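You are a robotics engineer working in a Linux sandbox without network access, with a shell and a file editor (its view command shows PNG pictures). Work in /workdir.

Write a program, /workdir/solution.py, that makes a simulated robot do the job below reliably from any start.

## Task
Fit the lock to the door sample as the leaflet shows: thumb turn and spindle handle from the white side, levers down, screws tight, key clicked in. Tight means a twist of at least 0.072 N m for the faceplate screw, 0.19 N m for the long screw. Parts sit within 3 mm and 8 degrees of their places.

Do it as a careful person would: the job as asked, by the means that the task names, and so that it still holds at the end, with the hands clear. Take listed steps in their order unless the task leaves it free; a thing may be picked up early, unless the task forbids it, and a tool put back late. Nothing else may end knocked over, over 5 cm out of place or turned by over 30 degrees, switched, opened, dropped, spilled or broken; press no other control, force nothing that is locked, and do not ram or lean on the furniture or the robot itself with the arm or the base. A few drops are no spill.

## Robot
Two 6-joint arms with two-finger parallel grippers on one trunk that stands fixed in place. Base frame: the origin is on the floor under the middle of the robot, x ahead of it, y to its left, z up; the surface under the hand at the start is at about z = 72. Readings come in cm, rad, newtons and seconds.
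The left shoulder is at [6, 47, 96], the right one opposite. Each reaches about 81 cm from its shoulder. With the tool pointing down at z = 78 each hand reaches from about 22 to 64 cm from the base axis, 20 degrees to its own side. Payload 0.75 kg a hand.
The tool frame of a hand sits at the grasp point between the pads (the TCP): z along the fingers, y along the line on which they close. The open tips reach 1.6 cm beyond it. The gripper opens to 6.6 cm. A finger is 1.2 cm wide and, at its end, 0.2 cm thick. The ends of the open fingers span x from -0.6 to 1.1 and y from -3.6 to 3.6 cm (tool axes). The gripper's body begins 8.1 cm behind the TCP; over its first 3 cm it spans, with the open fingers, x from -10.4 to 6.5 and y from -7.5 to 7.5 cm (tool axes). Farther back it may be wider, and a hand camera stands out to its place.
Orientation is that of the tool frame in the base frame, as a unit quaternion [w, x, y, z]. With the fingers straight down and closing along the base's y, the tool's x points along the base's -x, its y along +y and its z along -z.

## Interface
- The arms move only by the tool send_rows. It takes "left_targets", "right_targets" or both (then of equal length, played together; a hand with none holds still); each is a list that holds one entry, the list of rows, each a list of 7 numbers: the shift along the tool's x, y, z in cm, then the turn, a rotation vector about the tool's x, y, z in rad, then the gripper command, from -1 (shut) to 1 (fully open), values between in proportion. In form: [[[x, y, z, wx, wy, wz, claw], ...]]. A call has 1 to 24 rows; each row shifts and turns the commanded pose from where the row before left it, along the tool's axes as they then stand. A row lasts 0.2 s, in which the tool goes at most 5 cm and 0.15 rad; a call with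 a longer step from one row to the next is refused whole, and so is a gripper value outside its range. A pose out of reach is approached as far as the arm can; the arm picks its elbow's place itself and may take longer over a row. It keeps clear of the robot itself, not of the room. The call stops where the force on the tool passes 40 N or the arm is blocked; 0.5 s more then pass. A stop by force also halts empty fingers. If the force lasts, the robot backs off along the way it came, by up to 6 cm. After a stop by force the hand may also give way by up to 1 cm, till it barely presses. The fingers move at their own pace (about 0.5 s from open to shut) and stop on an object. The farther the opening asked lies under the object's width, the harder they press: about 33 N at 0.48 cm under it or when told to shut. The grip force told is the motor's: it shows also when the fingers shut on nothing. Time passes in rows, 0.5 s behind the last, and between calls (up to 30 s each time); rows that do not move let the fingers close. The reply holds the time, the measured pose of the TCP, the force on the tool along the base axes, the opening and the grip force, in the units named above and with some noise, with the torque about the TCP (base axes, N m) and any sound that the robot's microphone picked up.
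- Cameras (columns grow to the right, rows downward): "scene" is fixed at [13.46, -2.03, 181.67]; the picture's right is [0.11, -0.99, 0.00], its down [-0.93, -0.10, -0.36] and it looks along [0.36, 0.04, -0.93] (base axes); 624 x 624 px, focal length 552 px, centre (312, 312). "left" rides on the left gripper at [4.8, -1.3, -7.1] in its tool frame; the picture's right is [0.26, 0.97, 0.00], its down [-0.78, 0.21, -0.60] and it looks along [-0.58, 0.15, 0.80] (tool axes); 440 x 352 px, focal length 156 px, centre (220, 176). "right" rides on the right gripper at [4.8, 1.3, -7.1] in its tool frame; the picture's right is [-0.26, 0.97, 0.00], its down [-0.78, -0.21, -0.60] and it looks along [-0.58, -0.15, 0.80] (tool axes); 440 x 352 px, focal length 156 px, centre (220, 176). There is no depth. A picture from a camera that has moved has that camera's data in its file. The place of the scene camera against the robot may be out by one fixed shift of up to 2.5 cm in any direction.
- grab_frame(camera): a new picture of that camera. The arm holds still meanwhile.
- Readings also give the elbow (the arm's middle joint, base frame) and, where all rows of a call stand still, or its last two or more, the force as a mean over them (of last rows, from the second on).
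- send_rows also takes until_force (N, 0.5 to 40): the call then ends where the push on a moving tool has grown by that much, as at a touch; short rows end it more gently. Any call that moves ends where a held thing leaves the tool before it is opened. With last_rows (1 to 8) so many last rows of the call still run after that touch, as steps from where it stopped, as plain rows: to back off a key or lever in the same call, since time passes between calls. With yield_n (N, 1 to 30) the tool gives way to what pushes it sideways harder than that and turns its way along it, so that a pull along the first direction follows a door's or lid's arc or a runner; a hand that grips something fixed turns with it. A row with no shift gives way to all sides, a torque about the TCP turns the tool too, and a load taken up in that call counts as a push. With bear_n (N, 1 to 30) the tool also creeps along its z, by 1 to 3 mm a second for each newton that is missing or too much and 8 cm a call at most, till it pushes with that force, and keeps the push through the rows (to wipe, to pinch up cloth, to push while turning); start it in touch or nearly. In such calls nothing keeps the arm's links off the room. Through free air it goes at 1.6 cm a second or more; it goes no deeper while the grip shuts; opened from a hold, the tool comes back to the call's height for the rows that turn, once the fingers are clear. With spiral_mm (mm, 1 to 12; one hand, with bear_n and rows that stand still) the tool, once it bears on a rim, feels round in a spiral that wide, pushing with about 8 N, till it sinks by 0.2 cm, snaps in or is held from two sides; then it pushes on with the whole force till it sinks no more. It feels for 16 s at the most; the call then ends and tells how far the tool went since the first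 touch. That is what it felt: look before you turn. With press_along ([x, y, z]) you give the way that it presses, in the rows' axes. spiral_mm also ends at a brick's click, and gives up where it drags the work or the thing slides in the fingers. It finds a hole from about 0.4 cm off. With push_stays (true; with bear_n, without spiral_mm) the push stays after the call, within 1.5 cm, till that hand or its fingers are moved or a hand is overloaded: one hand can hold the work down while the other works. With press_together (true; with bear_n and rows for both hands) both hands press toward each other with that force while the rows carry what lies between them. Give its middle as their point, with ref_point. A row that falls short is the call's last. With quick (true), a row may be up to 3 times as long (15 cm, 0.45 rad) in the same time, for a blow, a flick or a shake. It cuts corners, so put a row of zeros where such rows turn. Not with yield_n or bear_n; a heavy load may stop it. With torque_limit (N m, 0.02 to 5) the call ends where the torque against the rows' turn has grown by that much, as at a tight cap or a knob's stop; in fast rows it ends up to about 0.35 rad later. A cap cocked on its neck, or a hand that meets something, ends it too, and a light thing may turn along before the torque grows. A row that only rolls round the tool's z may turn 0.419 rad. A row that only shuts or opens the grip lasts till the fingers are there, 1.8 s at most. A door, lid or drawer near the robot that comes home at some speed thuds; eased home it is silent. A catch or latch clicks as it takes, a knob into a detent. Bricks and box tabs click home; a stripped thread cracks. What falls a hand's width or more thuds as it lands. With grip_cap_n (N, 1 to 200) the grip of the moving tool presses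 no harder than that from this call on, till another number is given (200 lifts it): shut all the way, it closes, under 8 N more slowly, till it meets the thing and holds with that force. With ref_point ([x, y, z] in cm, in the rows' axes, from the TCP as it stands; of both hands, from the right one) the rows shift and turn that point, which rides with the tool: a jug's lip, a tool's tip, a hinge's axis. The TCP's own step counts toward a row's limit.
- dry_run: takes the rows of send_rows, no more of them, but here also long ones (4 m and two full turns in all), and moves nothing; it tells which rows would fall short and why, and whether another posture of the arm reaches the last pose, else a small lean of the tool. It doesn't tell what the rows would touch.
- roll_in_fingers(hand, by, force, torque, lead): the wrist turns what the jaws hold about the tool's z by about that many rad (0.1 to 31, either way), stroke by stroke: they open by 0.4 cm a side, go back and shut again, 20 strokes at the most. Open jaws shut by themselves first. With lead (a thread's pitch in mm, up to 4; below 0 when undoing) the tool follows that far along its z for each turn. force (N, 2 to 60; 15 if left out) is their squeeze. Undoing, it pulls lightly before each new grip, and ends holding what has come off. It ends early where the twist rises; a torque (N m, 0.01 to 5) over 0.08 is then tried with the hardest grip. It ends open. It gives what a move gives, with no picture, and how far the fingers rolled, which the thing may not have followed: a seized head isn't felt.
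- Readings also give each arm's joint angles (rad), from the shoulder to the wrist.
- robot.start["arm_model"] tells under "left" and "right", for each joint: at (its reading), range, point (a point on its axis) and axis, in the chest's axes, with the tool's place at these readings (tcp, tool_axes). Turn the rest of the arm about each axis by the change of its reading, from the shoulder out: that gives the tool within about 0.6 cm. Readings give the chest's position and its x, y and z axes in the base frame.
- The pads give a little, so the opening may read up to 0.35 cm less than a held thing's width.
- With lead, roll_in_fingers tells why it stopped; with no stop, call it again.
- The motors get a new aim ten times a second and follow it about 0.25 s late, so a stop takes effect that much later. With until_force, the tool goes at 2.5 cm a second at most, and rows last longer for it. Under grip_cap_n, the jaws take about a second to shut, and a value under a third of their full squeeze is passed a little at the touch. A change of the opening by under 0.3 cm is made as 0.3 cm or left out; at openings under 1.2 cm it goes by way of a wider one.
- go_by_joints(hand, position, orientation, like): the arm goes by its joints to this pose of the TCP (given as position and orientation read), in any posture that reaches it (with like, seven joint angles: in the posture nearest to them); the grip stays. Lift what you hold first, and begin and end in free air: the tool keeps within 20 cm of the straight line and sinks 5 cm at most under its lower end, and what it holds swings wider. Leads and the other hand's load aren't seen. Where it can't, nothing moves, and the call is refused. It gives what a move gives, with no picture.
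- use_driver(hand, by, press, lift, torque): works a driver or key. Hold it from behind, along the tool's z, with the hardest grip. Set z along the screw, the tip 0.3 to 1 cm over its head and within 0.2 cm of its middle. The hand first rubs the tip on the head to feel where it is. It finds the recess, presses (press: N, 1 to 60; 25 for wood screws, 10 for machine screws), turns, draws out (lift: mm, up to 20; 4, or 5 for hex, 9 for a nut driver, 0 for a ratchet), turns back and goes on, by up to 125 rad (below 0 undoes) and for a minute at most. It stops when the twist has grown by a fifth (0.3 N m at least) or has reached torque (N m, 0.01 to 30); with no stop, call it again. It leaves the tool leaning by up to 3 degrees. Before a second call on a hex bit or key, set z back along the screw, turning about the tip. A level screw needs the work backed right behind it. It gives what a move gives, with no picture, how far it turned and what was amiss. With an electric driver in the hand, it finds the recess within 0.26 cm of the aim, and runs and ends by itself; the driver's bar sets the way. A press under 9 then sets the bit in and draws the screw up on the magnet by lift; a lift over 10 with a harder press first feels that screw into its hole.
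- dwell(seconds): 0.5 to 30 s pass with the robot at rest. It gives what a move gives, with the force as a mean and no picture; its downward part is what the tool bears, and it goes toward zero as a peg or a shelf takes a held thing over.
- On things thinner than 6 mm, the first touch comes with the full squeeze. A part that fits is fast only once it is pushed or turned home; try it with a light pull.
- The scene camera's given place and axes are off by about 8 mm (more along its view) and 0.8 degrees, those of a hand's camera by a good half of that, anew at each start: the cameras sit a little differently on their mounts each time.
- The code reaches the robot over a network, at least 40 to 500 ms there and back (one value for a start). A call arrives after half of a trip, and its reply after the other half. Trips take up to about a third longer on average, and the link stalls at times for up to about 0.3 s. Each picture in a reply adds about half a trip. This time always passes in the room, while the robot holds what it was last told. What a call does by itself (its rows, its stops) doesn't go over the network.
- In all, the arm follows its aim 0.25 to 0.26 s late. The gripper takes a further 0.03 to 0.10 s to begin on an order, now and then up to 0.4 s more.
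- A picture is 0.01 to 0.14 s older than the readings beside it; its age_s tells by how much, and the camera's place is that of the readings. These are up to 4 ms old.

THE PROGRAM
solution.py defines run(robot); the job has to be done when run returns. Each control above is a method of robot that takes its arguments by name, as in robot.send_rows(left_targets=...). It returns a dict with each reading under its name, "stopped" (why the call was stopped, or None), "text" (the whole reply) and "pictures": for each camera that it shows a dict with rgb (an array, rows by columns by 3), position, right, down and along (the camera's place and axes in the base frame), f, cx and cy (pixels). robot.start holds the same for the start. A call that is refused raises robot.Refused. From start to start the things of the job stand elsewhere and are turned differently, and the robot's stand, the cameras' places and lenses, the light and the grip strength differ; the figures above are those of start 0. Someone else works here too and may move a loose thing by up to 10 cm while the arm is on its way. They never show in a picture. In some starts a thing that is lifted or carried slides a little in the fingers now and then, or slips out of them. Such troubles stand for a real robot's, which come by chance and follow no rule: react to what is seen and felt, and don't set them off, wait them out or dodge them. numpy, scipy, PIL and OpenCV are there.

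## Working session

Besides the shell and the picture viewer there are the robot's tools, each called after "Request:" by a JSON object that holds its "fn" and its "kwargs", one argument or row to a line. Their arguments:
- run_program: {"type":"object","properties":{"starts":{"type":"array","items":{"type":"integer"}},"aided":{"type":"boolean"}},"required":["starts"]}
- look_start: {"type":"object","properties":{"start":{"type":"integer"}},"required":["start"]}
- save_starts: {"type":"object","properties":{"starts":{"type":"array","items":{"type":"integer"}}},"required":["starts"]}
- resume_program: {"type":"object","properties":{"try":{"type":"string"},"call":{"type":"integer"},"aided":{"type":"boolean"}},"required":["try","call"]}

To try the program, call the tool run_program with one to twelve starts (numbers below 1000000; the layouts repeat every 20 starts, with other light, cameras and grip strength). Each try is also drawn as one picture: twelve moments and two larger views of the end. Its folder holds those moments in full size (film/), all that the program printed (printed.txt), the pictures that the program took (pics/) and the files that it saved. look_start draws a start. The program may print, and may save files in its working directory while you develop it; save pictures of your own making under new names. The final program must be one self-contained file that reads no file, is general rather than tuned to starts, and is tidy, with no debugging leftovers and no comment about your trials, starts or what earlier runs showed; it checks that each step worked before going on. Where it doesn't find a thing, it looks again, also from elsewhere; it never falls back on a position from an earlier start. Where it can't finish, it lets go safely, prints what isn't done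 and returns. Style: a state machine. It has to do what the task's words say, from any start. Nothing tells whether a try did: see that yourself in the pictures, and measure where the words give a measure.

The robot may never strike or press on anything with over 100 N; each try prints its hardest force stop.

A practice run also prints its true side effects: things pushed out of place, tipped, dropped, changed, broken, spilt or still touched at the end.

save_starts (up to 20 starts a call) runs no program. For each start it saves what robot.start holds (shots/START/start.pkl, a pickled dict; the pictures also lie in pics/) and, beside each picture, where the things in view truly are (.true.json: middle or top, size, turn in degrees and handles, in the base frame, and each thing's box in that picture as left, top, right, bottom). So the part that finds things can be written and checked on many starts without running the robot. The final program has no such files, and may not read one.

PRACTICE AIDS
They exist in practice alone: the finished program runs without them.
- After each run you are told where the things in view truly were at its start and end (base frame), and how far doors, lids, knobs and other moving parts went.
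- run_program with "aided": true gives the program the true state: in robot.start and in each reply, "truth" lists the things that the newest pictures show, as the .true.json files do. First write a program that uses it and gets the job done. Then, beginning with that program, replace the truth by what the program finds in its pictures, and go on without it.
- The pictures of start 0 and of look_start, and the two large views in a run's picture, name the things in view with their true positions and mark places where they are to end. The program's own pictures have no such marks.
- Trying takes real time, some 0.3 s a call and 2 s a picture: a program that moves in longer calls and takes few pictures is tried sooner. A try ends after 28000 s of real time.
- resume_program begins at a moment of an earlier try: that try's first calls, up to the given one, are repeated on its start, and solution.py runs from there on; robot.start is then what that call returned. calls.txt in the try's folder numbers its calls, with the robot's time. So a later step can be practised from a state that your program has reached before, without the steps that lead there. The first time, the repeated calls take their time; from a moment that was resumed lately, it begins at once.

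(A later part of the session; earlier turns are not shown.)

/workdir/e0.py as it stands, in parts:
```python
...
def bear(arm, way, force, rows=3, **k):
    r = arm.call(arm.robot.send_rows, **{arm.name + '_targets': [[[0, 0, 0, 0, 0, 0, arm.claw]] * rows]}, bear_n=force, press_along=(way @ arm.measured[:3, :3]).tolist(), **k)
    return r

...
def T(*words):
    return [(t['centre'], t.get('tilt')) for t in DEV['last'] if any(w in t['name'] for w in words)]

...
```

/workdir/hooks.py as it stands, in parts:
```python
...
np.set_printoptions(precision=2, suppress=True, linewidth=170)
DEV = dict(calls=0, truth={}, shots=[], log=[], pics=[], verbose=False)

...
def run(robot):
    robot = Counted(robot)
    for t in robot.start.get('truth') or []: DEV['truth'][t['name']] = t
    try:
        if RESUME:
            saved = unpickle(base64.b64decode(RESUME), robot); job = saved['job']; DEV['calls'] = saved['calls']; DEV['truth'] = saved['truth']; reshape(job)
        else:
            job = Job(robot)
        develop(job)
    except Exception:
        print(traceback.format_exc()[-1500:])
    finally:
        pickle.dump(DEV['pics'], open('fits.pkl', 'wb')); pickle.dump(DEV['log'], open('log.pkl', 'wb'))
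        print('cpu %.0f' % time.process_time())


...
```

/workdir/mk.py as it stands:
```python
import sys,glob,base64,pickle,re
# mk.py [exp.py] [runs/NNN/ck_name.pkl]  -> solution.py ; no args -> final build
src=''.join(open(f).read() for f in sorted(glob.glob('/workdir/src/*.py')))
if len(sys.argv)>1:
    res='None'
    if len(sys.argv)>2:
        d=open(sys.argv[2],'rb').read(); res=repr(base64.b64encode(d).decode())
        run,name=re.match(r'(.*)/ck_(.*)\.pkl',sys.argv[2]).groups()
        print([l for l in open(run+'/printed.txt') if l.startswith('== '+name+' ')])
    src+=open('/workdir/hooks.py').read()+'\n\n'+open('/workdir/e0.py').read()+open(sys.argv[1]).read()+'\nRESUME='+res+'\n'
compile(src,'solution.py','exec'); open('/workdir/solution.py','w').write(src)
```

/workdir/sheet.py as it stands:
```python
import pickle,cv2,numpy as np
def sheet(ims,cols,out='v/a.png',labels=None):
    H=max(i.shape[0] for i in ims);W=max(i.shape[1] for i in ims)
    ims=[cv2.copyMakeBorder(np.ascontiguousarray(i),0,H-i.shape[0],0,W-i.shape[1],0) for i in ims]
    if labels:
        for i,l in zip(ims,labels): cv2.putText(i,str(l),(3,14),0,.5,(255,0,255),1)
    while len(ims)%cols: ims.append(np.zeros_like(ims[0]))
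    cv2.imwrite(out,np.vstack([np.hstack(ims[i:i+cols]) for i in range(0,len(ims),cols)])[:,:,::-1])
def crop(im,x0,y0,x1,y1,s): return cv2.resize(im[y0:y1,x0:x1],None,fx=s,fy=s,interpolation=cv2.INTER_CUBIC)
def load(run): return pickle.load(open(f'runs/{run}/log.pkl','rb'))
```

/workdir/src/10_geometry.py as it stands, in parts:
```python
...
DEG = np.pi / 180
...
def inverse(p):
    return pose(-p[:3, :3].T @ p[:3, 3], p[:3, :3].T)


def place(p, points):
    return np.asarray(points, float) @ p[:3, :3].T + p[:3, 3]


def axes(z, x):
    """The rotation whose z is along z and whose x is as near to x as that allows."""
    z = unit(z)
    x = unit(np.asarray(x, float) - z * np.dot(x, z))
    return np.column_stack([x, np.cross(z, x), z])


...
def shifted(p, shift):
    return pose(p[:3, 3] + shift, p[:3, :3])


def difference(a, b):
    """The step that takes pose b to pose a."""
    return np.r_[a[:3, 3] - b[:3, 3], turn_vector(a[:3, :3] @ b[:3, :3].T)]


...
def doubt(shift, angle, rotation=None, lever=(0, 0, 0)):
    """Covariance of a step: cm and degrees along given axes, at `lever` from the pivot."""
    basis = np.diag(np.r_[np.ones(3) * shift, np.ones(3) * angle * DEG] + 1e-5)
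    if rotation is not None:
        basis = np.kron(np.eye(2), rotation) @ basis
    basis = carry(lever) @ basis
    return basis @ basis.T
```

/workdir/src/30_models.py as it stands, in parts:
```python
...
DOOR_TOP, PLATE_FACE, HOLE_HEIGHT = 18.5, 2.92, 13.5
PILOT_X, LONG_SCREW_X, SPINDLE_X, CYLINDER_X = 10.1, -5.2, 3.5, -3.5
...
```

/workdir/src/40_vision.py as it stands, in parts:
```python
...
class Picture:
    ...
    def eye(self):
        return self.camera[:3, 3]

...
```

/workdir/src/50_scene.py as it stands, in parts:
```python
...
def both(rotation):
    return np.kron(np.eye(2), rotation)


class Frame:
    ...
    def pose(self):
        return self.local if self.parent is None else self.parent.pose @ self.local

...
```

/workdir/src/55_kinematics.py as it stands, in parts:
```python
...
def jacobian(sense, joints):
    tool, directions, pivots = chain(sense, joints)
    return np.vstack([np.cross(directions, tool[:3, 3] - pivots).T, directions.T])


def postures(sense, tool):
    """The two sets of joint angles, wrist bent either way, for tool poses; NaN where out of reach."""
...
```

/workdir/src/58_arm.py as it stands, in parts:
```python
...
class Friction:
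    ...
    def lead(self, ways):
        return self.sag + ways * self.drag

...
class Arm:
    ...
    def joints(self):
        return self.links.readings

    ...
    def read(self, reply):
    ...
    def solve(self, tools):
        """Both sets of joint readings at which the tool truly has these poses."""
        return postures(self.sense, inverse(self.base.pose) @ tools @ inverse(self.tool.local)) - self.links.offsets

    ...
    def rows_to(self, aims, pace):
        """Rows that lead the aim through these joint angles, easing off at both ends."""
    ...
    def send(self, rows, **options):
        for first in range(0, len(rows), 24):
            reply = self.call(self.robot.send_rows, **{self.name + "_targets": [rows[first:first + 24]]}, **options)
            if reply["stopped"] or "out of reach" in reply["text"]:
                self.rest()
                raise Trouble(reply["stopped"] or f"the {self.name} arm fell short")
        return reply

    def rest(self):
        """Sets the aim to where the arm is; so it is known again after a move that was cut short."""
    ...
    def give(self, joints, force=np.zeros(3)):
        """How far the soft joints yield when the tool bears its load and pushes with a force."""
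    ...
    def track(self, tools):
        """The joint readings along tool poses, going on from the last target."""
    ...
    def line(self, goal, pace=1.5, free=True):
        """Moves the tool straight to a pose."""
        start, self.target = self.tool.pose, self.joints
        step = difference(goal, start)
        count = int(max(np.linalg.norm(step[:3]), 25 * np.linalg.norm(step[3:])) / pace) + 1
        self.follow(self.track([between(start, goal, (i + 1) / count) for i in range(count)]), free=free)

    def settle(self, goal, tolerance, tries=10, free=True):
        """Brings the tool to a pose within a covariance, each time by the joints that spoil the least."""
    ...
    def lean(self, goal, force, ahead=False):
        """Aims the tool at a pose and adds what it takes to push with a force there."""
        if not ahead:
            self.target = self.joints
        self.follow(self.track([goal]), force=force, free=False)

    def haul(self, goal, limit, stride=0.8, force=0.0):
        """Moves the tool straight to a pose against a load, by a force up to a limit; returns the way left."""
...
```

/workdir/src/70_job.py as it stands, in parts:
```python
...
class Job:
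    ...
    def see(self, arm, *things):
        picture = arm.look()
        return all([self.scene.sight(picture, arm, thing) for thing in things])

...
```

```bash
cd /workdir && cat >> e0.py <<'EOF'

def circle(arm, goal, frame, force, r0, r1, n=16, mu=.4):
    rows = []; last = np.zeros(3)
    for k in range(n):
        a = 2 * np.pi * (k + 1) / n; off = frame @ [np.cos(a), np.sin(a), 0] * (r0 + (r1 - r0) * (k + 1) / n)
        target = arm.track([shifted(goal, off)])[0]; step = target - arm.target
        arm.ways = np.where(np.abs(step) > 0.004 * np.abs(step).max(), np.sign(step), arm.ways); arm.target = target
        f = force * (frame[:, 2] + mu * frame @ [-np.sin(a), np.cos(a), 0])
        rows += arm.rows_to([target + arm.friction.lead(arm.ways) + arm.give(target, f)], 4)
    arm.send(rows)

def trial_entries(job, arm, seat, way, tip, entry, plan):
    thing, door = arm.load, job.door
    at = lambda h: door.pose @ pose(-h * way) @ seat @ inverse(thing.local)
    frame = axes(door.pose[:3, :3] @ way, X)
    def tipoff(): return frame.T @ (place(thing.pose, tip) - place(door.pose @ pose(-entry * way) @ seat, tip))
    tol = doubt([.04, .04, .1], [1, 1, 1], frame, arm.tool.pose[:3, 3] - place(thing.pose, tip))
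    for method, dx, dy in plan:
        off = frame @ [dx, dy, 0]; c = DEV['calls']; t0 = DEV['clock']
        arm.lean(at(entry + .35), np.zeros(3))
        ok = arm.settle(shifted(at(entry + .2), off), tol); log = [tipoff()]
        arm.lean(shifted(at(entry - .25), off), np.zeros(3), ahead=True); log.append(tipoff())
        if method == 'B' and log[-1][2] < .15:
            for r0, r1 in ((.03, .1), (.1, .17), (.17, .24)):
                circle(arm, shifted(at(entry - .1), off), frame, 3, r0, r1); log.append(tipoff())
                if log[-1][2] > .15: break
        if method == 'C' and log[-1][2] < .15:
            arm.lean(shifted(at(entry - .1), off), 3 * frame[:, 2]); log.append(tipoff())
            bear(arm, frame[:, 2], 4, spiral_mm=3); log.append(tipoff()); arm.rest()
            arm.haul(at(entry + .2), 10)
        print(method, dx, dy, int(ok), 'IN ' if log[-1][2] > .15 else '-- ', *log, DEV['calls'] - c, '%.0fs' % (DEV['clock'] - t0))
    job.see(arm, door, thing)
EOF
cat > e10.py <<'EOF'
def develop(job):
    arm = job.left
    trial_entries(job, arm, pose((CYLINDER_X, 0, HOLE_HEIGHT)), -Y, (-.8, -3.1, 0), 6.02, [('A', 0, 0)] * 8 + [('B', .12, 0), ('B', -.12, 0), ('B', 0, .12), ('B', 0, -.12), ('B', .12, .12), ('B', -.12, -.12), ('C', .12, .12), ('C', -.12, -.12)])
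EOF
python3 mk.py e10.py runs/034_start0/ck_cylover.pkl
```

```text
['== cylover  call 104  t=200.9  cpu 5\n']
```

Request:
{"fn": "resume_program", "kwargs": {
  "try": "034_start0",
  "call": 104,
  "aided": true
}}

```text
start 0: the program ran to its end; ended at 201 s after 0 calls; force stops 0; side effects: wj cylinder is still touched; picture: runs/036_start0/film.png
truly, at the start (base frame, cm): mortise lock middle [51.9, 18.2, 77.5], turned -72.0 degrees; lock cylinder middle [58.0, 41.4, 74.5], turned -154.0 degrees; spindle handle middle [43.4, 37.2, 72.9], turned 12.0 degrees; socket handle middle [35.9, -19.5, 72.9], turned 26.0 degrees; door key middle [68.4, -18.6, 74.4], turned -98.0 degrees; door sample middle [52.0, 0.0, 81.2], turned -90.0 degrees; lock holder middle [51.9, 18.2, 74.0], turned -72.0 degrees; screw stand middle [49.0, -37.5, 74.2], turned -57.0 degrees; electric cross screwdriver middle [68.3, -35.5, 87.9], turned -77.0 degrees
truly, at the end (base frame, cm): mortise lock middle [51.9, 0.1, 87.7], turned -90.0 degrees; lock cylinder middle [47.9, 7.9, 85.2], turned 89.0 degrees; spindle handle middle [43.4, 37.2, 72.9], turned 12.0 degrees; socket handle middle [35.9, -19.5, 72.9], turned 26.0 degrees; door key middle [68.4, -18.6, 74.4], turned -98.0 degrees; lock holder middle [51.8, 18.3, 74.0], turned -72.0 degrees; door sample middle [52.0, 0.0, 81.2], turned -90.0 degrees; cylinder rest middle [58.5, 40.4, 73.0], turned -87.0 degrees; leaflet middle [80.3, 26.9, 85.3], turned -96.0 degrees; key rest middle [68.3, -18.7, 73.0], turned -98.0 degrees
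Traceback (most recent call last):
  File "solution.py", line 1367, in run
    develop(job)
    ~~~~~~~^^^^^
  File "solution.py", line 1513, in develop
    trial_entries(job, arm, pose((CYLINDER_X, 0, HOLE_HEIGHT)), -Y, (-.8, -3.1, 0), 6.02, [('A', 0, 0)] * 8 + [('B', .12, 0), ('B', -.12, 0), ('B', 0, .12), ('B', 0, -.12), ('B', .12, .12), ('B', -.12, -.12), ('C', .12, .12), ('C', -.12, -.12)])
    ~~~~~~~~~~~~~^^^^^^^^^^^^^^^^^^^^^^^^^^^^^^^^^^^^^^^^^^^^^^^^^^^^^^^^^^^^^^^^^^^^^^^^^^^^^^^^^^^^^^^^^^^^^^^^^^^^^^^^^^^^^^^^^^^^^^^^^^^^^^^^^^^^^^^^^^^^^^^^^^^^^^^^^^^^^^^^^^^^^^^^^^^^^^^^^^^^^^^^^^^^^^^^^^^^^^^^^^^^^^^^^^^^^^^^^^^^^^^^^^^^
  File "solution.py", line 1497, in trial_entries
    off = frame @ [dx, dy, 0]; c = DEV['calls']; t0 = DEV['clock']
                                                      ~~~^^^^^^^^^
KeyError: 'clock'

cpu 0
```

```bash
cd /workdir && python3 - <<'EOF'
p='hooks.py'; s=open(p).read()
s=s.replace("DEV = dict(calls=0,","DEV = dict(calls=0, clock=0,")
s=s.replace("print(traceback.format_exc()[-1500:])","print('\\n'.join(l[:150] for l in traceback.format_exc().split('\\n') if l.strip(' ~^') and not l.startswith('    '))[-900:])")
open(p,'w').write(s)
EOF
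python3 mk.py e10.py runs/034_start0/ck_cylover.pkl
```

```text
['== cylover  call 104  t=200.9  cpu 5\n']
```

Request:
{"fn": "resume_program", "kwargs": {
  "try": "034_start0",
  "call": 104
}}

```text
start 0: the program ran to its end; ended at 465 s after 205 calls; force stops 0; side effects: wj cylinder is still touched; picture: runs/037_start0/film.png
truly, at the start (base frame, cm): mortise lock middle [51.9, 18.2, 77.5], turned -72.0 degrees; lock cylinder middle [58.0, 41.4, 74.5], turned -154.0 degrees; spindle handle middle [43.4, 37.2, 72.9], turned 12.0 degrees; socket handle middle [35.9, -19.5, 72.9], turned 26.0 degrees; door key middle [68.4, -18.6, 74.4], turned -98.0 degrees; door sample middle [52.0, 0.0, 81.2], turned -90.0 degrees; lock holder middle [51.9, 18.2, 74.0], turned -72.0 degrees; screw stand middle [49.0, -37.5, 74.2], turned -57.0 degrees; electric cross screwdriver middle [68.3, -35.5, 87.9], turned -77.0 degrees
truly, at the end (base frame, cm): mortise lock middle [51.9, 0.0, 87.7], turned -90.0 degrees; lock cylinder middle [47.9, 7.4, 85.1], turned 84.0 degrees; spindle handle middle [43.4, 37.2, 72.9], turned 12.0 degrees; socket handle middle [35.9, -19.5, 72.9], turned 26.0 degrees; door key middle [68.4, -18.6, 74.4], turned -98.0 degrees; door sample middle [52.0, 0.0, 81.2], turned -90.0 degrees; lock holder middle [51.8, 18.3, 74.0], turned -72.0 degrees; cylinder rest middle [58.5, 40.4, 73.0], turned -87.0 degrees; leaflet middle [80.3, 26.9, 85.3], turned -96.0 degrees; key rest middle [68.3, -18.7, 73.0], turned -98.0 degrees
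A 0 0 0 --  [ 0.01 -0.06 -0.27] [0.04 0.23 0.05] 12 212s
A 0 0 0 --  [ 0.15  0.04 -0.27] [0.18 0.43 0.06] 12 11s
A 0 0 0 --  [ 0.03  0.06 -0.28] [0.02 0.38 0.07] 12 11s
A 0 0 0 --  [-0.02  0.06 -0.28] [0.1  0.32 0.08] 12 11s
A 0 0 0 --  [-0.01 -0.01 -0.24] [0.19 0.49 0.12] 12 11s
A 0 0 0 --  [-0.01 -0.02 -0.14] [0.02 0.4  0.08] 12 10s
A 0 0 1 --  [-0.01 -0.02 -0.24] [-0.13  0.2   0.07] 10 9s
A 0 0 1 --  [ 0.01 -0.01 -0.23] [0.09 0.32 0.07] 11 10s
B 0.12 0 0 --  [ 0.24  0.16 -0.15] [0.21 0.28 0.06] [0.18 0.42 0.13] [0.12 0.35 0.13] [0.16 0.33 0.14] 16 28s
B -0.12 0 1 --  [-0.11 -0.02 -0.17] [0.03 0.   0.07] [-0.08  0.33  0.12] [-0.    0.35  0.12] [0.04 0.25 0.12] 7 20s
B 0 0.12 0 --  [ 0.01  0.1  -0.13] [0.24 0.23 0.1 ] [0.05 0.13 0.12] [-0.06 -0.07  0.08] [-0.03 -0.17  0.11] 15 26s
B 0 -0.12 0 --  [ 0.01 -0.16 -0.15] [ 0.03 -0.38  0.06] [ 0.06 -0.21  0.12] [ 0.07 -0.1   0.13] [0.12 0.03 0.14] 16 28s
B 0.12 0.12 0 IN  [ 0.13  0.19 -0.19] [0.2  0.12 0.11] [0.05 0.16 0.16] 14 18s
B -0.12 -0.12 0 IN  [-0.1  -0.16 -0.18] [ 0.01 -0.09  0.1 ] [0.01 0.02 0.16] 14 17s
  [293] the left tool went since the first touch: [0.27, -0.12, -0.01]
C 0.12 0.12 0 IN  [ 0.13  0.21 -0.11] [0.18 0.36 0.13] [0.24 0.24 0.14] [0.4  0.16 0.26] 17 33s
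C -0.12 -0.12 0 IN  [-0.09 -0.15 -0.26] [-0.06  0.24  0.2 ] 12 10s
  fit0 c309 l door sup 0.89 ext 339 [0.09 0.01 0.03 | 0.0 0.1 0.1] chi 1.3
  fit1 c309 l cylinder sup 0.32 ext 139 [0.02 -0.00 0.01 | -0.0 0.1 -0.0] chi 1.2
cpu 2
```

```bash
cd /workdir && for r in 016 017 018; do echo "== $r"; sed -n '/^def develop/,$p' runs/${r}_start0/solution.py | grep -v RESUME | cut -c1-220; head -c 1500 runs/${r}_start0/printed.txt; done; cat t_q.py | head -30
```

```text
== 016
def develop(job):
    arm, eye, door, lock = job.left, job.right, job.door, job.lock
    at = lambda h: door.pose @ pose((0, 0, DOOR_TOP + h))
    pts = np.vstack([door_points(job, (-11, 0, 11), (18.5,)), place(at(8), [(-7.5, 0, -7.4), (7.5, 0, -7.4), (-11, 0, 0), (11, 0, 0)])])
    eye.travel(eye.vantage(pts, [.3, .8, -.55], 17))
    DEV['verbose'] = True
    print(arm.joints, arm.friction.sag * 1e3, arm.friction.drag * 1e3)
    tol = doubt([.06, .05, .25], [2, .8, .35], lever=(0, 0, 8.5))
    for h in (9.5, 8.3):
        job.see(eye, door, lock)
        goal = at(h) @ inverse(lock.local); c = DEV['calls']
        arm.line(goal); print(arm.settle(goal, tol), DEV['calls'] - c, fmt(difference(goal, arm.tool.pose)))
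        print(arm.friction.sag * 1e3, arm.friction.drag * 1e3)

[0.56 0.73 0.87 0.91 1.1  1.87] [ -1.24  -7.99 -11.75   2.73  -1.49  -3.8 ] [0.93 6.9  7.17 4.23 5.61 3.35]
  fit0 c34 r door sup 0.86 ext 532 [0.13 -0.09 0.07 | -0.1 0.1 -0.2] chi 1.7
  fit1 c34 r lock sup 0.90 ext 105 [0.07 -0.00 -0.07 | -0.0 -0.0 -0.1] chi 1.0
   c35 want   2.4  -5.7  34.8  30.1 -26.6 -43.9 | got  -0.0   0.4  15.0  17.1 -16.9 -33.1 | lag   2.1 -20.9  15.2  20.0 -16.8 -17.9
   c36 want   4.2   0.0   2.7   0.0   0.0   5.3 | got   2.3   0.1  13.9   2.2  -2.8   1.5 | lag   2.8 -12.0   1.8   6.6  -3.7   0.3
   c37 want   1.8   0.0  -7.5   0.0   0.0   0.0 | got  -0.2   0.0 -21.8  -3.1   6.6   5.1 | lag   3.4 -12.0  -3.7   9.2  -9.4 -11.7
   c38 want   1.8   3.3   5.5   0.0   0.0   0.0 | got   1.0   9.0   4.2   1.1  -1.2   3.2 | lag   2.9  -7.7  11.0   7.8  -6.5 -12.0
   c39 want   0.0  -5.9   2.0   0.0   0.0   0.0 | got  -0.1   0.2  14.1   0.3  -0.4  -9.6 | lag   0.8 -29.7  -1.5   7.1  -5.4  -0.6
   c40 want   0.0  -6.5 -11.4   0.0   0.0   9.7 | got   0.1  -0.1  -8.3   0.1   0.2   7.9 | lag   0.6 -36.2 -14.3   7.2  -5.9  -2.8
   c41 want   0.0  -6.3  -3.0   0.0   0.0   0.0 | got  -0.0   0.1  -3.6   0.1  -1.1  -1.2 | lag   0.7 -41.1 -12.9   7.2  -4.7  -5.8
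   c42 want   0.0  -7.0   2.0   0.0   0.0   0.0 | got   0.0  -2.1   3.4  -0.2   0.2  -1.8 | lag   0.7 -44.1   1.0   7.5  -3.8  -4.4
   c43 want   0.0  -6.2   0.0   0.0   0.0   0.0 | got   0.1  -2.9   0.3  -0.0   0.4  -1.6 | lag   0.6 -45.3  -6.3   7.3  -4.0  -3.9
   c44 want   0.0  -1.4  -3.1   0.0   0.0   5.6 == 017
def develop(job):
    arm = job.left
    q0 = np.array([.56, .5, .87, .91, 1.1, 1.87])
    arm.follow([q0 - [0, 0, 0, 0, 0, .1], q0])
    f = lambda v: ' '.join('%6.1f' % x for x in v * 1e3)
    def gbj(aim):
        arm.aim = aim; arm.command = arm.shoulder @ chain(arm.sense, aim)[0]
        x, y, z, w = Rotation.from_matrix(arm.command[:3, :3]).as_quat().tolist()
        return arm.call(arm.robot.go_by_joints, hand=arm.name, position=arm.command[:3, 3].tolist(), orientation=[w, x, y, z], like=np.insert(aim, 2, 0).tolist())
    a0 = arm.aim.copy()
    for k in range(16):
        arm.send(arm.rows_to([a0 + np.array([0, 0, 0, 0, 0, .002 * k])], 4)); print('rows', f(arm.joints - a0), DEV['clock'])
    for k in range(16, 32):
        r = gbj(a0 + np.array([0, 0, 0, 0, 0, .002 * k])); print('gbj ', f(arm.joints - a0), DEV['clock'])
    print(r['text']); print({k: v for k, v in r.items() if k not in ('text', 'pictures')})

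  fit0 c0 l fingers sup 0.91 ext 261 [-0.29 -0.17 -0.33 | 0.4 0.2 -0.0] chi 1.5
  fit1 c0 r fingers sup 0.88 ext 258 [-0.41 0.68 0.10 | 0.2 0.3 0.0] chi 2.1
rows   -1.8   -6.6   10.0    1.7    1.5   -7.1 5.3
rows   -1.8   -6.6   10.0    1.7    1.5   -7.1 6.1
rows   -1.8   -6.6   10.0    1.7    1.5   -7.1 6.9
rows   -1.6   -2.4    1.4    0.8    1.1   10.5 7.8
rows   -1.6   -2.5    1.4    0.4    1.1    8.6 8.6
rows   -1.6   -2.5    1.4    0.4    1.1    8.6 9.3
rows   -1.6   -2.4    1.3    0.5    1.1   11.9 10.1
rows   -1.6   -2.4    1.3    0.5    1.1   11.9 10.9
rows   -1.6   -2.4    1.3    0.5    1.1   11.9 11.7
rows   -1.6   -2.4    1.3    0.5    1.1   11.9 12.5
rows   -1.7   -2.0    0.6    1.4    4.1   19.4 13.2
rows   -1.6   -0.2   -0.0    1.7    6.0   19.7 14.0
rows   -1.6   -0.2   -0.0    1.7    6.0   19.7 14.8
rows   -1.6   -0.2   -0.0    1.7    6.0   19.7 15.6
rows   -1.7   -0.1   -0.1    0.3    5.1   28.4 16.4
rows   -1.7   -0.1   -0.1    0.3    5.1   28.4 17.1
gbj    -1.7   10.2    0.6   -3.3    4.2   31.6 17.9
gbj    -1.7   10.7    0.5   -5.0    4.3   33.5 18.7
gbj    -1.7   10.7    0.5   -5.0    4.3   33.5 19.5
gbj    -1.8   11.3   -0.7    0.1    5.3   33.0 20.3
gbj    -1.8   11.3   -0.7    0.1    5.3   33.0 21.1
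gbj    -1.8   11.3   -0.7    0.1    5.3   33.0 21.8
gbj    -1.3   10.7    2.9   -4.7    2.9   43.7 22.6
gbj    -1.2   10.9    2.7   -4.7    2.7   43.8 23.4
gbj    -1.2   10.9    2.7   -4.7    2.7   43.8 24.2
gbj    -1.2   10.9    2.7   -4.7    2.7   43.8 24== 018
def develop(job):
    arm = job.left
    def gbj(T):
        x, y, z, w = Rotation.from_matrix(T[:3, :3]).as_quat().tolist()
        return arm.call(arm.robot.go_by_joints, hand=arm.name, position=T[:3, 3].tolist(), orientation=[w, x, y, z])
    for R0 in (axes(-Z, -X), axes(-Z, -X) @ turn(Z * .7), axes([1, 0, 0], Z) @ turn(Z * .0), axes([.5, -.6, -.6], Z)):
        T = pose((48, 25, 104), R0); gbj(T @ pose((0, 0, 0), turn(-Z * .05))); gbj(T); out = []
        for k in range(70):
            arm.call(arm.robot.send_rows, left_targets=[[[0, 0, 0, 0, 0, .001, 1]]]); out.append(arm.joints.copy())
        out = np.array(out); DEV['log'].append((T, out))
        d = np.diff(out, axis=0) * 1e3
        print([(k + 2, d[k].round().astype(int).tolist()) for k in range(len(d)) if np.abs(d[k]).max() > 1.3])

  fit0 c0 l fingers sup 0.91 ext 261 [-0.29 -0.17 -0.33 | 0.4 0.2 -0.0] chi 1.5
  fit1 c0 r fingers sup 0.88 ext 258 [-0.41 0.68 0.10 | 0.2 0.3 0.0] chi 2.1
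[(6, [0, 0, 0, 2, 0, -7]), (10, [0, 0, 0, -1, 0, -2]), (15, [0, 0, 0, 0, 0, -3]), (17, [0, 0, 0, 0, 0, -3]), (23, [1, 0, 1, 2, -6, -6]), (26, [0, 0, -1, 1, 8, -6]), (31, [0, 0, 0, -2, 0, -6]), (38, [0, 0, 0, -1, 0, -3]), (43, [0, 0, 0, 0, 0, -2]), (44, [0, 0, 0, 0, 0, -5]), (48, [0, 0, 0, 2, -3, -5]), (52, [0, 0, 0, 0, 0, -5]), (58, [0, 0, 0, -1, 0, -4]), (64, [0, 0, 0, 0, 0, -5]), (68, [0, 0, 0, -1, -1, -4])]
[(2, [0, 0, 0, -1, 0, -5]), (10, [0, 0, 0, 3, -3, -5]), (12, [0, 0, 0, -1, 0, -6]), (19, [0, 0, 0, -1, 0, -3]), (23, [0, 0, 0, 0, 3, -7]), (26, [0, 0, 0, -1, 0, -5]), (32, [0, 0, 0, 3, -3, -6]), (37, [0, 0, 0, -2, 0, -3]), (44, [0, 0, 0, 0, 3, -5]), (46, [0, 0, 0, -1, 0, -6]), (51, [0, 0, 0, 1, -3, -7]), (52, [0, 0, 0, 1, -2, -1]), (57, [0, 0, 0, 0, 3, -6]), (64, [0, 0, 0, -2, 0, -4])]
[(7, [0, 0, 0, 0, 0, -4]), (8, [1, 0, 0, 3, 0, -7]), (10, [0, 0, 2, -10, 0, 0]), (11, [0, 0, 0, 2, 0, 1]), (15, [0, 0, 0, 3, 0, -10]), (24, [0, 0, 0, 2, 0, -11]), (33, [0, 0, 0, -1, -4, -2]), (41, [0, 0, 0, 2, 0, -19]), (42, [0, 1, 0, 2, 0, 0]), (51, [-1, -2, 1, -5, 5, -5]), (59, [0, 0, 0, 3, 0, -9]), (66, [0, 0, 0, 2, 0, -10])]
[(7, [0, 0, 0, 0, 0, -13]), (11, [0, 0, 0, 1, 0, -4]), (13, [0, 0, 0, 1, 0, -4]), (16, [0, 0, 0, 2, 0, -5]), (20, [0, 0, 0, 2, 0, -5]), (24, [0, 0, 0, 3, 0, -7]), (26, [0, 0, 0, -12, 0, 7]), (34, [-2, -1, -1, from dev import *
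import warnings; warnings.simplefilter('ignore')
L=pickle.load(open('runs/018_start0/log.pkl','rb'))
G=Rotation.create_group('O').as_matrix()
def reps(qn):
    rq=lambda v: np.round(np.array(v)/qn)*qn
    yield 'rotvec', lambda R: Rotation.from_rotvec(rq(R.as_rotvec()))
    yield 'quat', lambda R: Rotation.from_quat(rq(R.as_quat()))
    for s in ('xyz','XYZ','ZYZ','ZXY','YXZ','YZX','XZY','XYX','YXY'):
        yield s, lambda R,s=s: Rotation.from_euler(s,rq(R.as_euler(s)))
    yield 'mat', lambda R: Rotation.from_matrix(rq(R.as_matrix()))
    yield '6d', lambda R: Rotation.from_matrix(np.array([axes(m[:,2],m[:,0]) for m in rq(R.as_matrix())]))
D=[]
for T,out in L:
    Rc=np.array([T[:3,:3]@turn(Z*.001*(k+1)) for k in range(len(out))]); Rm=chain(-1,out)[0][:,:3,:3]
    e=Rotation.from_matrix(np.swapaxes(Rc,1,2)@Rm).as_rotvec()[8:]; D.append((Rc,e-e.mean(0)))
res=[]
for qn in (.004,.005,.1*DEG*5,.01,DEG,.02):
  for name,h in reps(qn):
    for gi,g in enumerate(G):
        cs=[]
        for Rc,e in D:
            Rq=h(Rotation.from_matrix(Rc@g)).as_matrix()@g.T
            p=Rotation.from_matrix(np.swapaxes(Rc,1,2)@Rq).as_rotvec()[8:]; p=p-p.mean(0)
            cs.append((p*e).sum()/np.sqrt((p*p).sum()*(e*e).sum()+1e-18))
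        res.append((np.mean(cs),name,qn,gi,np.round(cs,2)))
for r in sorted(res,key=lambda x:-x[0])[:8]: print(r)
```

```bash
cd /workdir && cat >> e0.py <<'EOF'

def slide(arm, shift, n=1):
    step = (np.asarray(shift) @ arm.command[:3, :3] / n).round(2)
    arm.command = arm.command @ pose(step * n); arm.aim = postures(arm.sense, inverse(arm.shoulder) @ arm.command)[int(arm.aim[4] < 0)]
    arm.send([[*step.tolist(), 0, 0, 0, arm.claw]] * n)
EOF
cat > e10.py <<'EOF'
def develop(job):
    arm, door, cyl = job.left, job.door, job.cylinder
    seat = pose((CYLINDER_X, 0, HOLE_HEIGHT)); tip = (-.8, -3.1, 0)
    at = lambda h: door.pose @ pose(h * Y) @ seat @ inverse(cyl.local)
    print(arm.joints, arm.friction.sag * 1e3, arm.friction.drag * 1e3)
    for way in (-Y, -Z, X):
        arm.line(shifted(at(9), -2.5 * way)); arm.line(shifted(at(9), -1.5 * way))
        p0 = place(cyl.pose, tip); c0 = arm.command[:3, 3].copy(); out = []; L = []
        for k in range(24):
            slide(arm, .1 * way); out.append(place(cyl.pose, tip) - p0 - (arm.command[:3, 3] - c0)); L.append(arm.aim - arm.joints)
        for r in np.array(out).T: print(' '.join('%3.0f' % (v * 100) for v in r))
        print('lag', np.mean(L, 0) * 1e3, np.std(L, 0) * 1e3, arm.ways)
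        DEV['log'].append((out, L))
EOF
python3 mk.py e10.py runs/034_start0/ck_cylover.pkl
```

```text
['== cylover  call 104  t=200.9  cpu 5\n']
```

Request:
{"fn": "resume_program", "kwargs": {
  "try": "034_start0",
  "call": 104
}}

```text
start 0: the program ran to its end; ended at 266 s after 78 calls; force stops 0; side effects: wj cylinder is still touched; picture: runs/038_start0/film.png
truly, at the start (base frame, cm): mortise lock middle [51.9, 18.2, 77.5], turned -72.0 degrees; lock cylinder middle [58.0, 41.4, 74.5], turned -154.0 degrees; spindle handle middle [43.4, 37.2, 72.9], turned 12.0 degrees; socket handle middle [35.9, -19.5, 72.9], turned 26.0 degrees; door key middle [68.4, -18.6, 74.4], turned -98.0 degrees; door sample middle [52.0, 0.0, 81.2], turned -90.0 degrees; lock holder middle [51.9, 18.2, 74.0], turned -72.0 degrees; screw stand middle [49.0, -37.5, 74.2], turned -57.0 degrees; electric cross screwdriver middle [68.3, -35.5, 87.9], turned -77.0 degrees
truly, at the end (base frame, cm): mortise lock middle [51.9, 0.1, 87.7], turned -90.0 degrees; lock cylinder middle [48.9, 10.4, 85.2], turned 86.0 degrees; spindle handle middle [43.4, 37.2, 72.9], turned 12.0 degrees; socket handle middle [35.9, -19.5, 72.9], turned 26.0 degrees; door key middle [68.4, -18.6, 74.4], turned -98.0 degrees; lock holder middle [51.8, 18.3, 74.0], turned -72.0 degrees; door sample middle [52.0, 0.0, 81.2], turned -90.0 degrees; cylinder rest middle [58.5, 40.4, 73.0], turned -87.0 degrees; leaflet middle [80.3, 26.9, 85.3], turned -96.0 degrees; key rest middle [68.3, -18.7, 73.0], turned -98.0 degrees
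[0.47 0.61 1.52 0.89 0.84 1.49] [ -0.07 -23.17  -9.75   3.2   -2.1    3.86] [ 2.24 14.57  7.57  3.75  3.71  2.57]
  1  -2  -5  -9  -2  -8  -7  -2  -7  -5  -7  -4  11   7  -4  -3   5   4  -3  -2  -4  -9  -5  -6
 -2  -1   6   1  -0  -7   3  -0  -4   6   3   1  -3   1  -2  -4   1  -2  -4  -1   6  -0  -1  -4
 -2  -8  -8  -1  -7  -2  -1  -3   1  -4  -5  -2   8   5   6   6   3   1  -2  -3  -3   0  -4   1
lag [  2.92  -8.54 -17.14   3.93  -4.09   6.1 ] [0.64 0.94 1.66 0.97 0.88 1.32] [ 1.  1. -1.  1. -1.  1.]
 -4 -10  -4  -5  -7 -10  -8  -8 -10 -14 -10 -12 -11 -14 -21 -22 -23 -25 -28 -33 -31 -33 -32 -31
  2   0   1  -2  -1  -1  -2  -2  -1  -1  -3  -2  -5  -5  -3   1   0  -1  -2  -1  -4  -6  -7  -8
  4   4   7   6   8   3   8   1  -0  -5   6   5   4   5   1 -15  -9 -10  -5 -15  -5  -9  -7 -12
lag [ 1.12 -7.87 -5.68  2.65 -2.42  6.92] [0.98 1.29 1.44 3.11 3.11 5.66] [ 1.  1.  1.  1. -1. -1.]
 -5  -2  -0  -4  -4  -8  -2  -1  -9  -4   1  -6  -5  -5   0   5  -4   1  -9  -4   1  -3  -4   1
 -2  -4  -7  -2  -7  -9  -5  -7 -10 -12  -1  -3  -6  -8  -0  -5  -9 -10 -10 -10  -5  -7 -13  -9
 -2  -5  -3   0  -2  -3  -2   7  -5   2  -1  -5  -2  -5  -0  -1   2  -2  -3   4  -2   5   5  -5
lag [ -1.99  -6.6  -21.74  -3.92   7.83  14.  ] [1.1  1.6  2.73 1.13 4.23 2.23] [-1.  1. -1. -1.  1.  1.]
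cpu 1
```

```bash
cd /workdir && python3 - <<'EOF'
import pickle,numpy as np
L=pickle.load(open('runs/038_start0/log.pkl','rb'))
for out,lag in L:
    lag=np.array(lag)*1e3
    for r in lag.T: print(' '.join('%5.1f'%v for v in r))
    print()
EOF
```

```text
  2.6   2.4   3.7   2.8   2.9   1.4   3.4   2.9   2.1   3.7   3.4   3.0   3.4   3.7   2.6   2.2   3.6   3.3   2.7   3.0   4.2   2.4   2.8   1.9
 -9.7 -10.1  -9.0  -7.9 -10.1  -9.2  -8.1  -8.8  -7.9  -7.1  -7.9  -8.0  -8.8  -8.5  -7.2  -7.3  -8.4  -9.6  -9.9  -9.4  -8.1  -6.9  -9.1  -7.9
-14.9 -16.1 -18.1 -18.3 -16.3 -16.6 -18.4 -17.6 -18.0 -20.6 -19.8 -18.6 -13.8 -15.1 -17.4 -17.6 -15.7 -14.7 -15.5 -16.4 -18.6 -19.2 -17.0 -17.4
  6.4   5.9   5.5   4.7   4.8   4.2   3.7   3.6   3.4   3.3   2.8   3.4   4.4   4.3   3.6   2.7   4.6   3.8   3.3   3.3   2.6   3.6   3.2   3.4
 -3.7  -2.5  -3.4  -4.3  -3.6  -4.2  -4.8  -2.7  -3.8  -2.6  -3.4  -3.1  -3.9  -4.2  -4.5  -3.7  -4.3  -5.1  -5.8  -4.8  -5.5  -4.9  -5.3  -4.4
  4.1   5.9   8.4   7.0   6.2   4.9   7.2   7.5   4.8   7.2   7.5   6.6   2.8   5.3   6.2   4.6   5.1   5.8   6.2   6.5   8.7   6.1   6.5   5.6

  2.7   2.3   2.8   2.1   2.1   1.9   1.8   1.7   1.7   1.6   1.3   1.2   0.9   0.8   0.7   1.1   0.8   0.6   0.5   0.1  -0.2  -0.5  -0.4  -0.7
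 -7.1  -7.2  -7.3  -7.6  -6.0  -7.1  -6.5  -8.1  -7.1  -8.1  -6.3  -6.4  -7.3  -7.2  -6.7  -9.5  -8.0  -8.8  -8.2  -9.9  -8.3  -9.8 -10.0 -10.7
 -5.8  -5.6  -4.4  -4.4  -6.8  -6.5  -5.8  -5.5  -8.4  -7.3  -7.2  -6.6  -5.4  -5.4  -7.5  -7.4  -7.1  -5.7  -5.3  -4.8  -4.4  -3.6  -3.0  -2.7
  0.4   0.7   1.3   0.9  -0.2  -0.0   0.6   0.2  -1.9  -0.4  -0.2   1.3   1.4   1.3   1.0   2.5   4.7   5.9   6.0   8.0   7.7   7.4   7.1   7.7
 -0.5  -2.2  -1.8  -1.3   0.4  -0.5  -0.1   0.1   1.9   0.5   0.9  -0.2   0.2  -0.7  -0.7  -2.6  -3.6  -4.6  -6.0  -7.1  -7.0  -8.0  -8.0  -7.2
 11.6  11.3  10.7  10.9  11.9  10.9  12.1  11.8  12.0  13.3  10.3   8.8  10.2   9.8  12.6   2.6  -0.1   0.4   1.1  -1.1  -0.7  -1.3  -1.1  -1.9

 -2.3  -2.6  -2.7  -1.8  -2.9  -4.0  -2.6  -2.6  -3.9  -3.8  -1.2  -2.2  -2.7  -3.0  -1.1  -1.2  -1.5  -0.8  -1.7  -1.1   0.1  -0.3  -1.6  -0.6
 -5.1  -6.3  -7.3  -4.9  -5.8  -4.9  -5.6  -5.2  -6.2  -5.4  -5.9  -5.3  -5.3  -6.1  -4.6  -6.8  -7.5 -10.1  -7.6  -8.1  -9.3  -7.3  -7.8 -10.3
-25.3 -23.8 -21.7 -24.6 -23.8 -25.3 -23.8 -20.6 -23.0 -22.1 -22.4 -25.3 -23.7 -23.0 -24.1 -21.6 -19.7 -16.8 -21.6 -18.1 -17.8 -19.0 -18.0 -16.7
 -5.8  -5.3  -5.0  -5.5  -5.3  -5.0  -4.5  -1.3  -2.9  -2.9  -3.1  -4.7  -3.0  -2.9  -3.0  -4.6  -4.0  -3.7  -5.3  -3.5  -3.6  -3.4  -2.9  -2.7
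 11.1  12.2  11.2  11.0  12.0  13.2  12.0   8.5  10.4  10.4   9.2  11.1  10.0  10.0   9.9   9.1   3.7   2.1   4.1   1.0   1.4   1.2   1.5   1.7
 12.9  15.0  16.6  18.2  17.0  16.6  16.4  12.8  14.5  13.3  15.3  17.0  14.2  13.9  15.5  14.5  12.0  10.8  12.6  10.2  11.9  12.2  10.0  12.5
```

```bash
cd /workdir && cat > e10.py <<'EOF'
def develop(job):
    arm, door, cyl = job.left, job.door, job.cylinder
    seat = pose((CYLINDER_X, 0, HOLE_HEIGHT))
    arm.line(door.pose @ pose(10 * Y) @ seat @ inverse(cyl.local)); q0 = arm.joints.copy()
    rng = np.random.default_rng(1); sag = np.array([0, -23, -11, 0, 0, 3]) * 1e-3; drag = np.array([2.5, 14.5, 8, 4, 4, 3]) * 1e-3
    for k in range(260):
        ways = np.sign(rng.normal(size=6) * .008 + q0 - arm.joints) * (rng.uniform(size=6) < .7)
        aim = arm.joints + sag + ways * (drag + rng.uniform(-.003, .008, 6)); q, m, a0 = arm.joints.copy(), arm.measured.copy(), arm.aim.copy()
        rows = arm.rows_to([aim], 4); arm.send(rows)
        DEV['log'].append(dict(aim=aim, a0=a0, q=q, q1=arm.joints.copy(), m=m, m1=arm.measured.copy(), c=arm.command.copy(), n=len(rows), ways=ways))
EOF
python3 mk.py e10.py runs/034_start0/ck_cylover.pkl
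```

```text
['== cylover  call 104  t=200.9  cpu 5\n']
```

Request:
{"fn": "resume_program", "kwargs": {
  "try": "034_start0",
  "call": 104
}}

```text
start 0: the program ran to its end; ended at 478 s after 261 calls; force stops 0; side effects: wj cylinder is still touched; picture: runs/039_start0/film.png
truly, at the start (base frame, cm): mortise lock middle [51.9, 18.2, 77.5], turned -72.0 degrees; lock cylinder middle [58.0, 41.4, 74.5], turned -154.0 degrees; spindle handle middle [43.4, 37.2, 72.9], turned 12.0 degrees; socket handle middle [35.9, -19.5, 72.9], turned 26.0 degrees; door key middle [68.4, -18.6, 74.4], turned -98.0 degrees; door sample middle [52.0, 0.0, 81.2], turned -90.0 degrees; lock holder middle [51.9, 18.2, 74.0], turned -72.0 degrees; screw stand middle [49.0, -37.5, 74.2], turned -57.0 degrees; electric cross screwdriver middle [68.3, -35.5, 87.9], turned -77.0 degrees
truly, at the end (base frame, cm): mortise lock middle [51.9, 0.1, 87.7], turned -90.0 degrees; lock cylinder middle [47.6, 11.3, 84.9], turned 72.0 degrees; spindle handle middle [43.4, 37.2, 72.9], turned 12.0 degrees; socket handle middle [35.9, -19.5, 72.9], turned 26.0 degrees; door key middle [68.4, -18.6, 74.4], turned -98.0 degrees; lock holder middle [51.8, 18.3, 74.0], turned -72.0 degrees; door sample middle [52.0, 0.0, 81.2], turned -90.0 degrees; cylinder rest middle [58.5, 40.4, 73.0], turned -87.0 degrees; leaflet middle [80.3, 26.9, 85.3], turned -96.0 degrees; key rest middle [68.3, -18.7, 73.0], turned -98.0 degrees
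cpu 1
```

```bash
cd /workdir && cat > t_f.py <<'EOF'
from dev import *
L=pickle.load(open(sorted(glob.glob('runs/039*/log.pkl'))[-1],'rb'))
A={k:np.array([d[k] for d in L]) for k in L[0]}
x=(A['aim']-A['q'])*1e3; y=(A['q1']-A['q'])*1e3
im=np.full((700,1350,3),255,np.uint8)
for j in range(6):
    ox,oy=225+450*(j%3),175+350*(j//3); c=np.median(x[A['ways'][:,j]==0,j])
    for g in range(-25,26,5):
        cv2.line(im,(ox+g*8,oy-160),(ox+g*8,oy+160),(220,220,220) if g else (0,0,0))
        if abs(g)<=20: cv2.line(im,(ox-200,oy+g*8),(ox+200,oy+g*8),(220,220,220) if g else (0,0,0))
    for a,b,pw in zip(x[1:,j]-c,y[1:,j],A['ways'][:-1,j]): cv2.circle(im,(int(ox+a*8),int(oy-b*8)),2,[(0,0,255),(0,160,0),(255,0,0)][int(pw)+1],-1)
cv2.imwrite('v/a.png',im); print(np.bincount(A['n']))
EOF
python3 t_f.py
```

```text
[  0  16 146  91   7]
```

View /workdir/v/a.png

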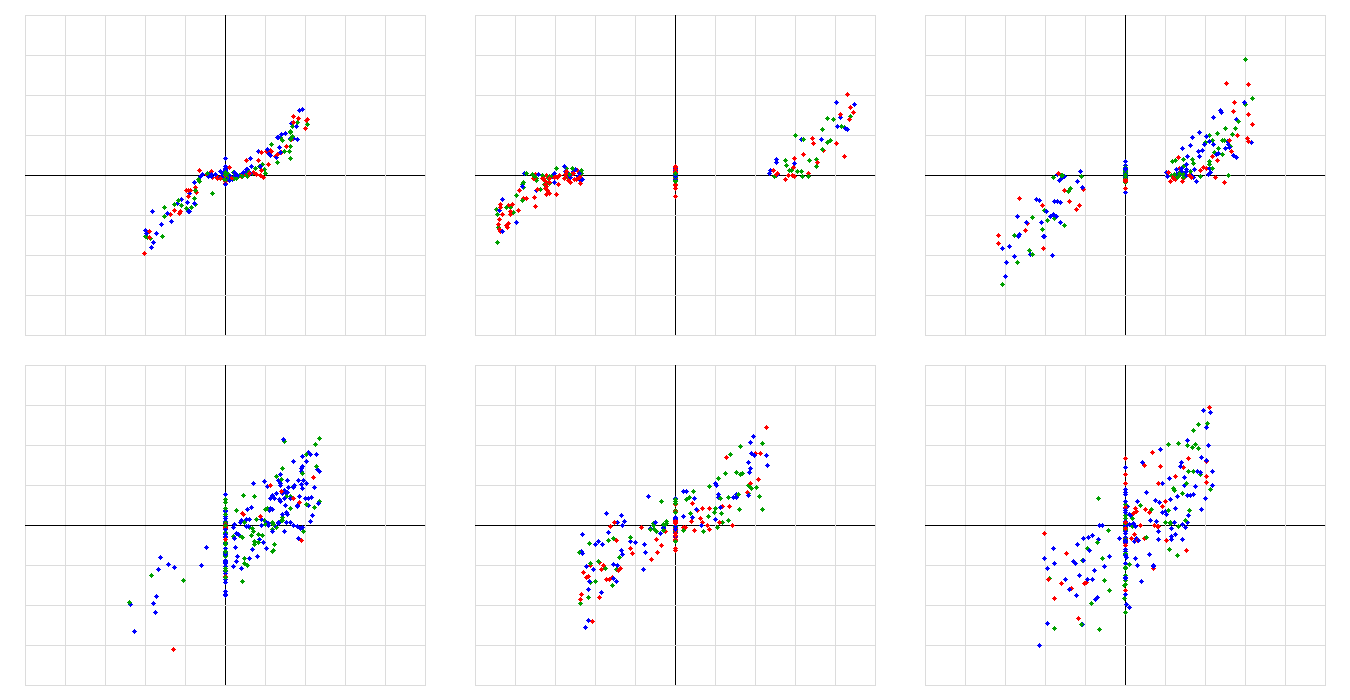

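```bash
cd /workdir && cat > t_f.py <<'EOF'
from dev import *
from scipy.optimize import least_squares
L=pickle.load(open(sorted(glob.glob('runs/039*/log.pkl'))[-1],'rb'))
A={k:np.array([d[k] for d in L]) for k in L[0]}
x=(A['aim']-A['q'])*1e3; y=(A['q1']-A['q'])*1e3
def resp(p,x):
    sp=lambda v:np.logaddexp(0,v/1.2)*1.2
    return p[2]*(sp(x-p[0]-p[1])-sp(p[0]-p[1]-x))
def score(n):
    out=[]
    for j in range(6):
        r=least_squares(lambda p:resp(p,x[:,j]+n[:,j])-y[:,j],[np.median(x[:,j]),[2,14,7,3,3,3][j],1]); out.append(r.fun.std())
    return np.array(out)
print('none',score(0*x)); J=np.array([jacobian(-1,q) for q in A['q']])
res=[]
for ref in ('m','m1','abs'):
  for fr in ('base','tool'):
    for part,qs in ((0,(.05,.1,.2)),(1,(.005,.01,.5*DEG,DEG))):
      for qn in qs:
        n=[]
        for k in range(len(x)):
            M=np.eye(4) if ref=='abs' else A[ref][k]; d=difference(A['c'][k],M); B=both(M[:3,:3]) if fr=='tool' else np.eye(6)
            e=B.T@d; e=np.round(e/qn)*qn-e; e[3-3*part:6-3*part]=0; n.append(np.linalg.solve(J[k],B@e)*1e3)
        s=score(np.array(n)); res.append(((s/score.__dict__.setdefault('b',score(0*x))).mean(),ref,fr,part,qn,s))
for r in sorted(res,key=lambda r:r[0])[:5]: print(r)
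R=np.column_stack([y[:,j]-resp(least_squares(lambda p:resp(p,x[:,j])-y[:,j],[np.median(x[:,j]),[2,14,7,3,3,3][j],1]).x,x[:,j]) for j in range(6)])
print(np.corrcoef(R.T).round(2)); print('lag1',[round(np.corrcoef(R[1:,j],R[:-1,j])[0,1],2) for j in range(6)])
for j in range(6): print(least_squares(lambda p:resp(p,x[:,j])-y[:,j],[np.median(x[:,j]),[2,14,7,3,3,3][j],1]).x)
EOF
python3 t_f.py
```

```text
none [0.811 1.056 1.816 2.879 2.124 3.851]
(np.float64(1.0064987592521428), 'm1', 'tool', 0, 0.05, array([0.856, 1.004, 1.87 , 2.891, 2.101, 3.888]))
(np.float64(1.0154270349537347), 'm', 'tool', 0, 0.05, array([0.855, 1.057, 1.837, 2.886, 2.138, 3.913]))
(np.float64(1.017403930969976), 'm', 'base', 0, 0.05, array([0.833, 1.097, 1.89 , 2.876, 2.123, 3.846]))
(np.float64(1.0187208581762854), 'abs', 'base', 0, 0.05, array([0.809, 1.098, 1.889, 2.907, 2.139, 3.921]))
(np.float64(1.0187208581762854), 'abs', 'tool', 0, 0.05, array([0.809, 1.098, 1.889, 2.907, 2.139, 3.921]))
[[ 1.   -0.1  -0.02 -0.33 -0.17  0.33]
 [-0.1   1.   -0.37 -0.13  0.42  0.09]
 [-0.02 -0.37  1.    0.39 -0.44 -0.33]
 [-0.33 -0.13  0.39  1.   -0.22 -0.77]
 [-0.17  0.42 -0.44 -0.22  1.    0.09]
 [ 0.33  0.09 -0.33 -0.77  0.09  1.  ]]
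lag1 [np.float64(0.11), np.float64(-0.16), np.float64(-0.05), np.float64(-0.04), np.float64(-0.14), np.float64(-0.05)]
[0.695 3.137 1.114]
[-23.95  15.77   1.07]
[-9.494  6.36   0.966]
[3.569 0.035 0.7  ]
[-0.578  2.355  0.81 ]
[4.841 0.256 0.84 ]
```

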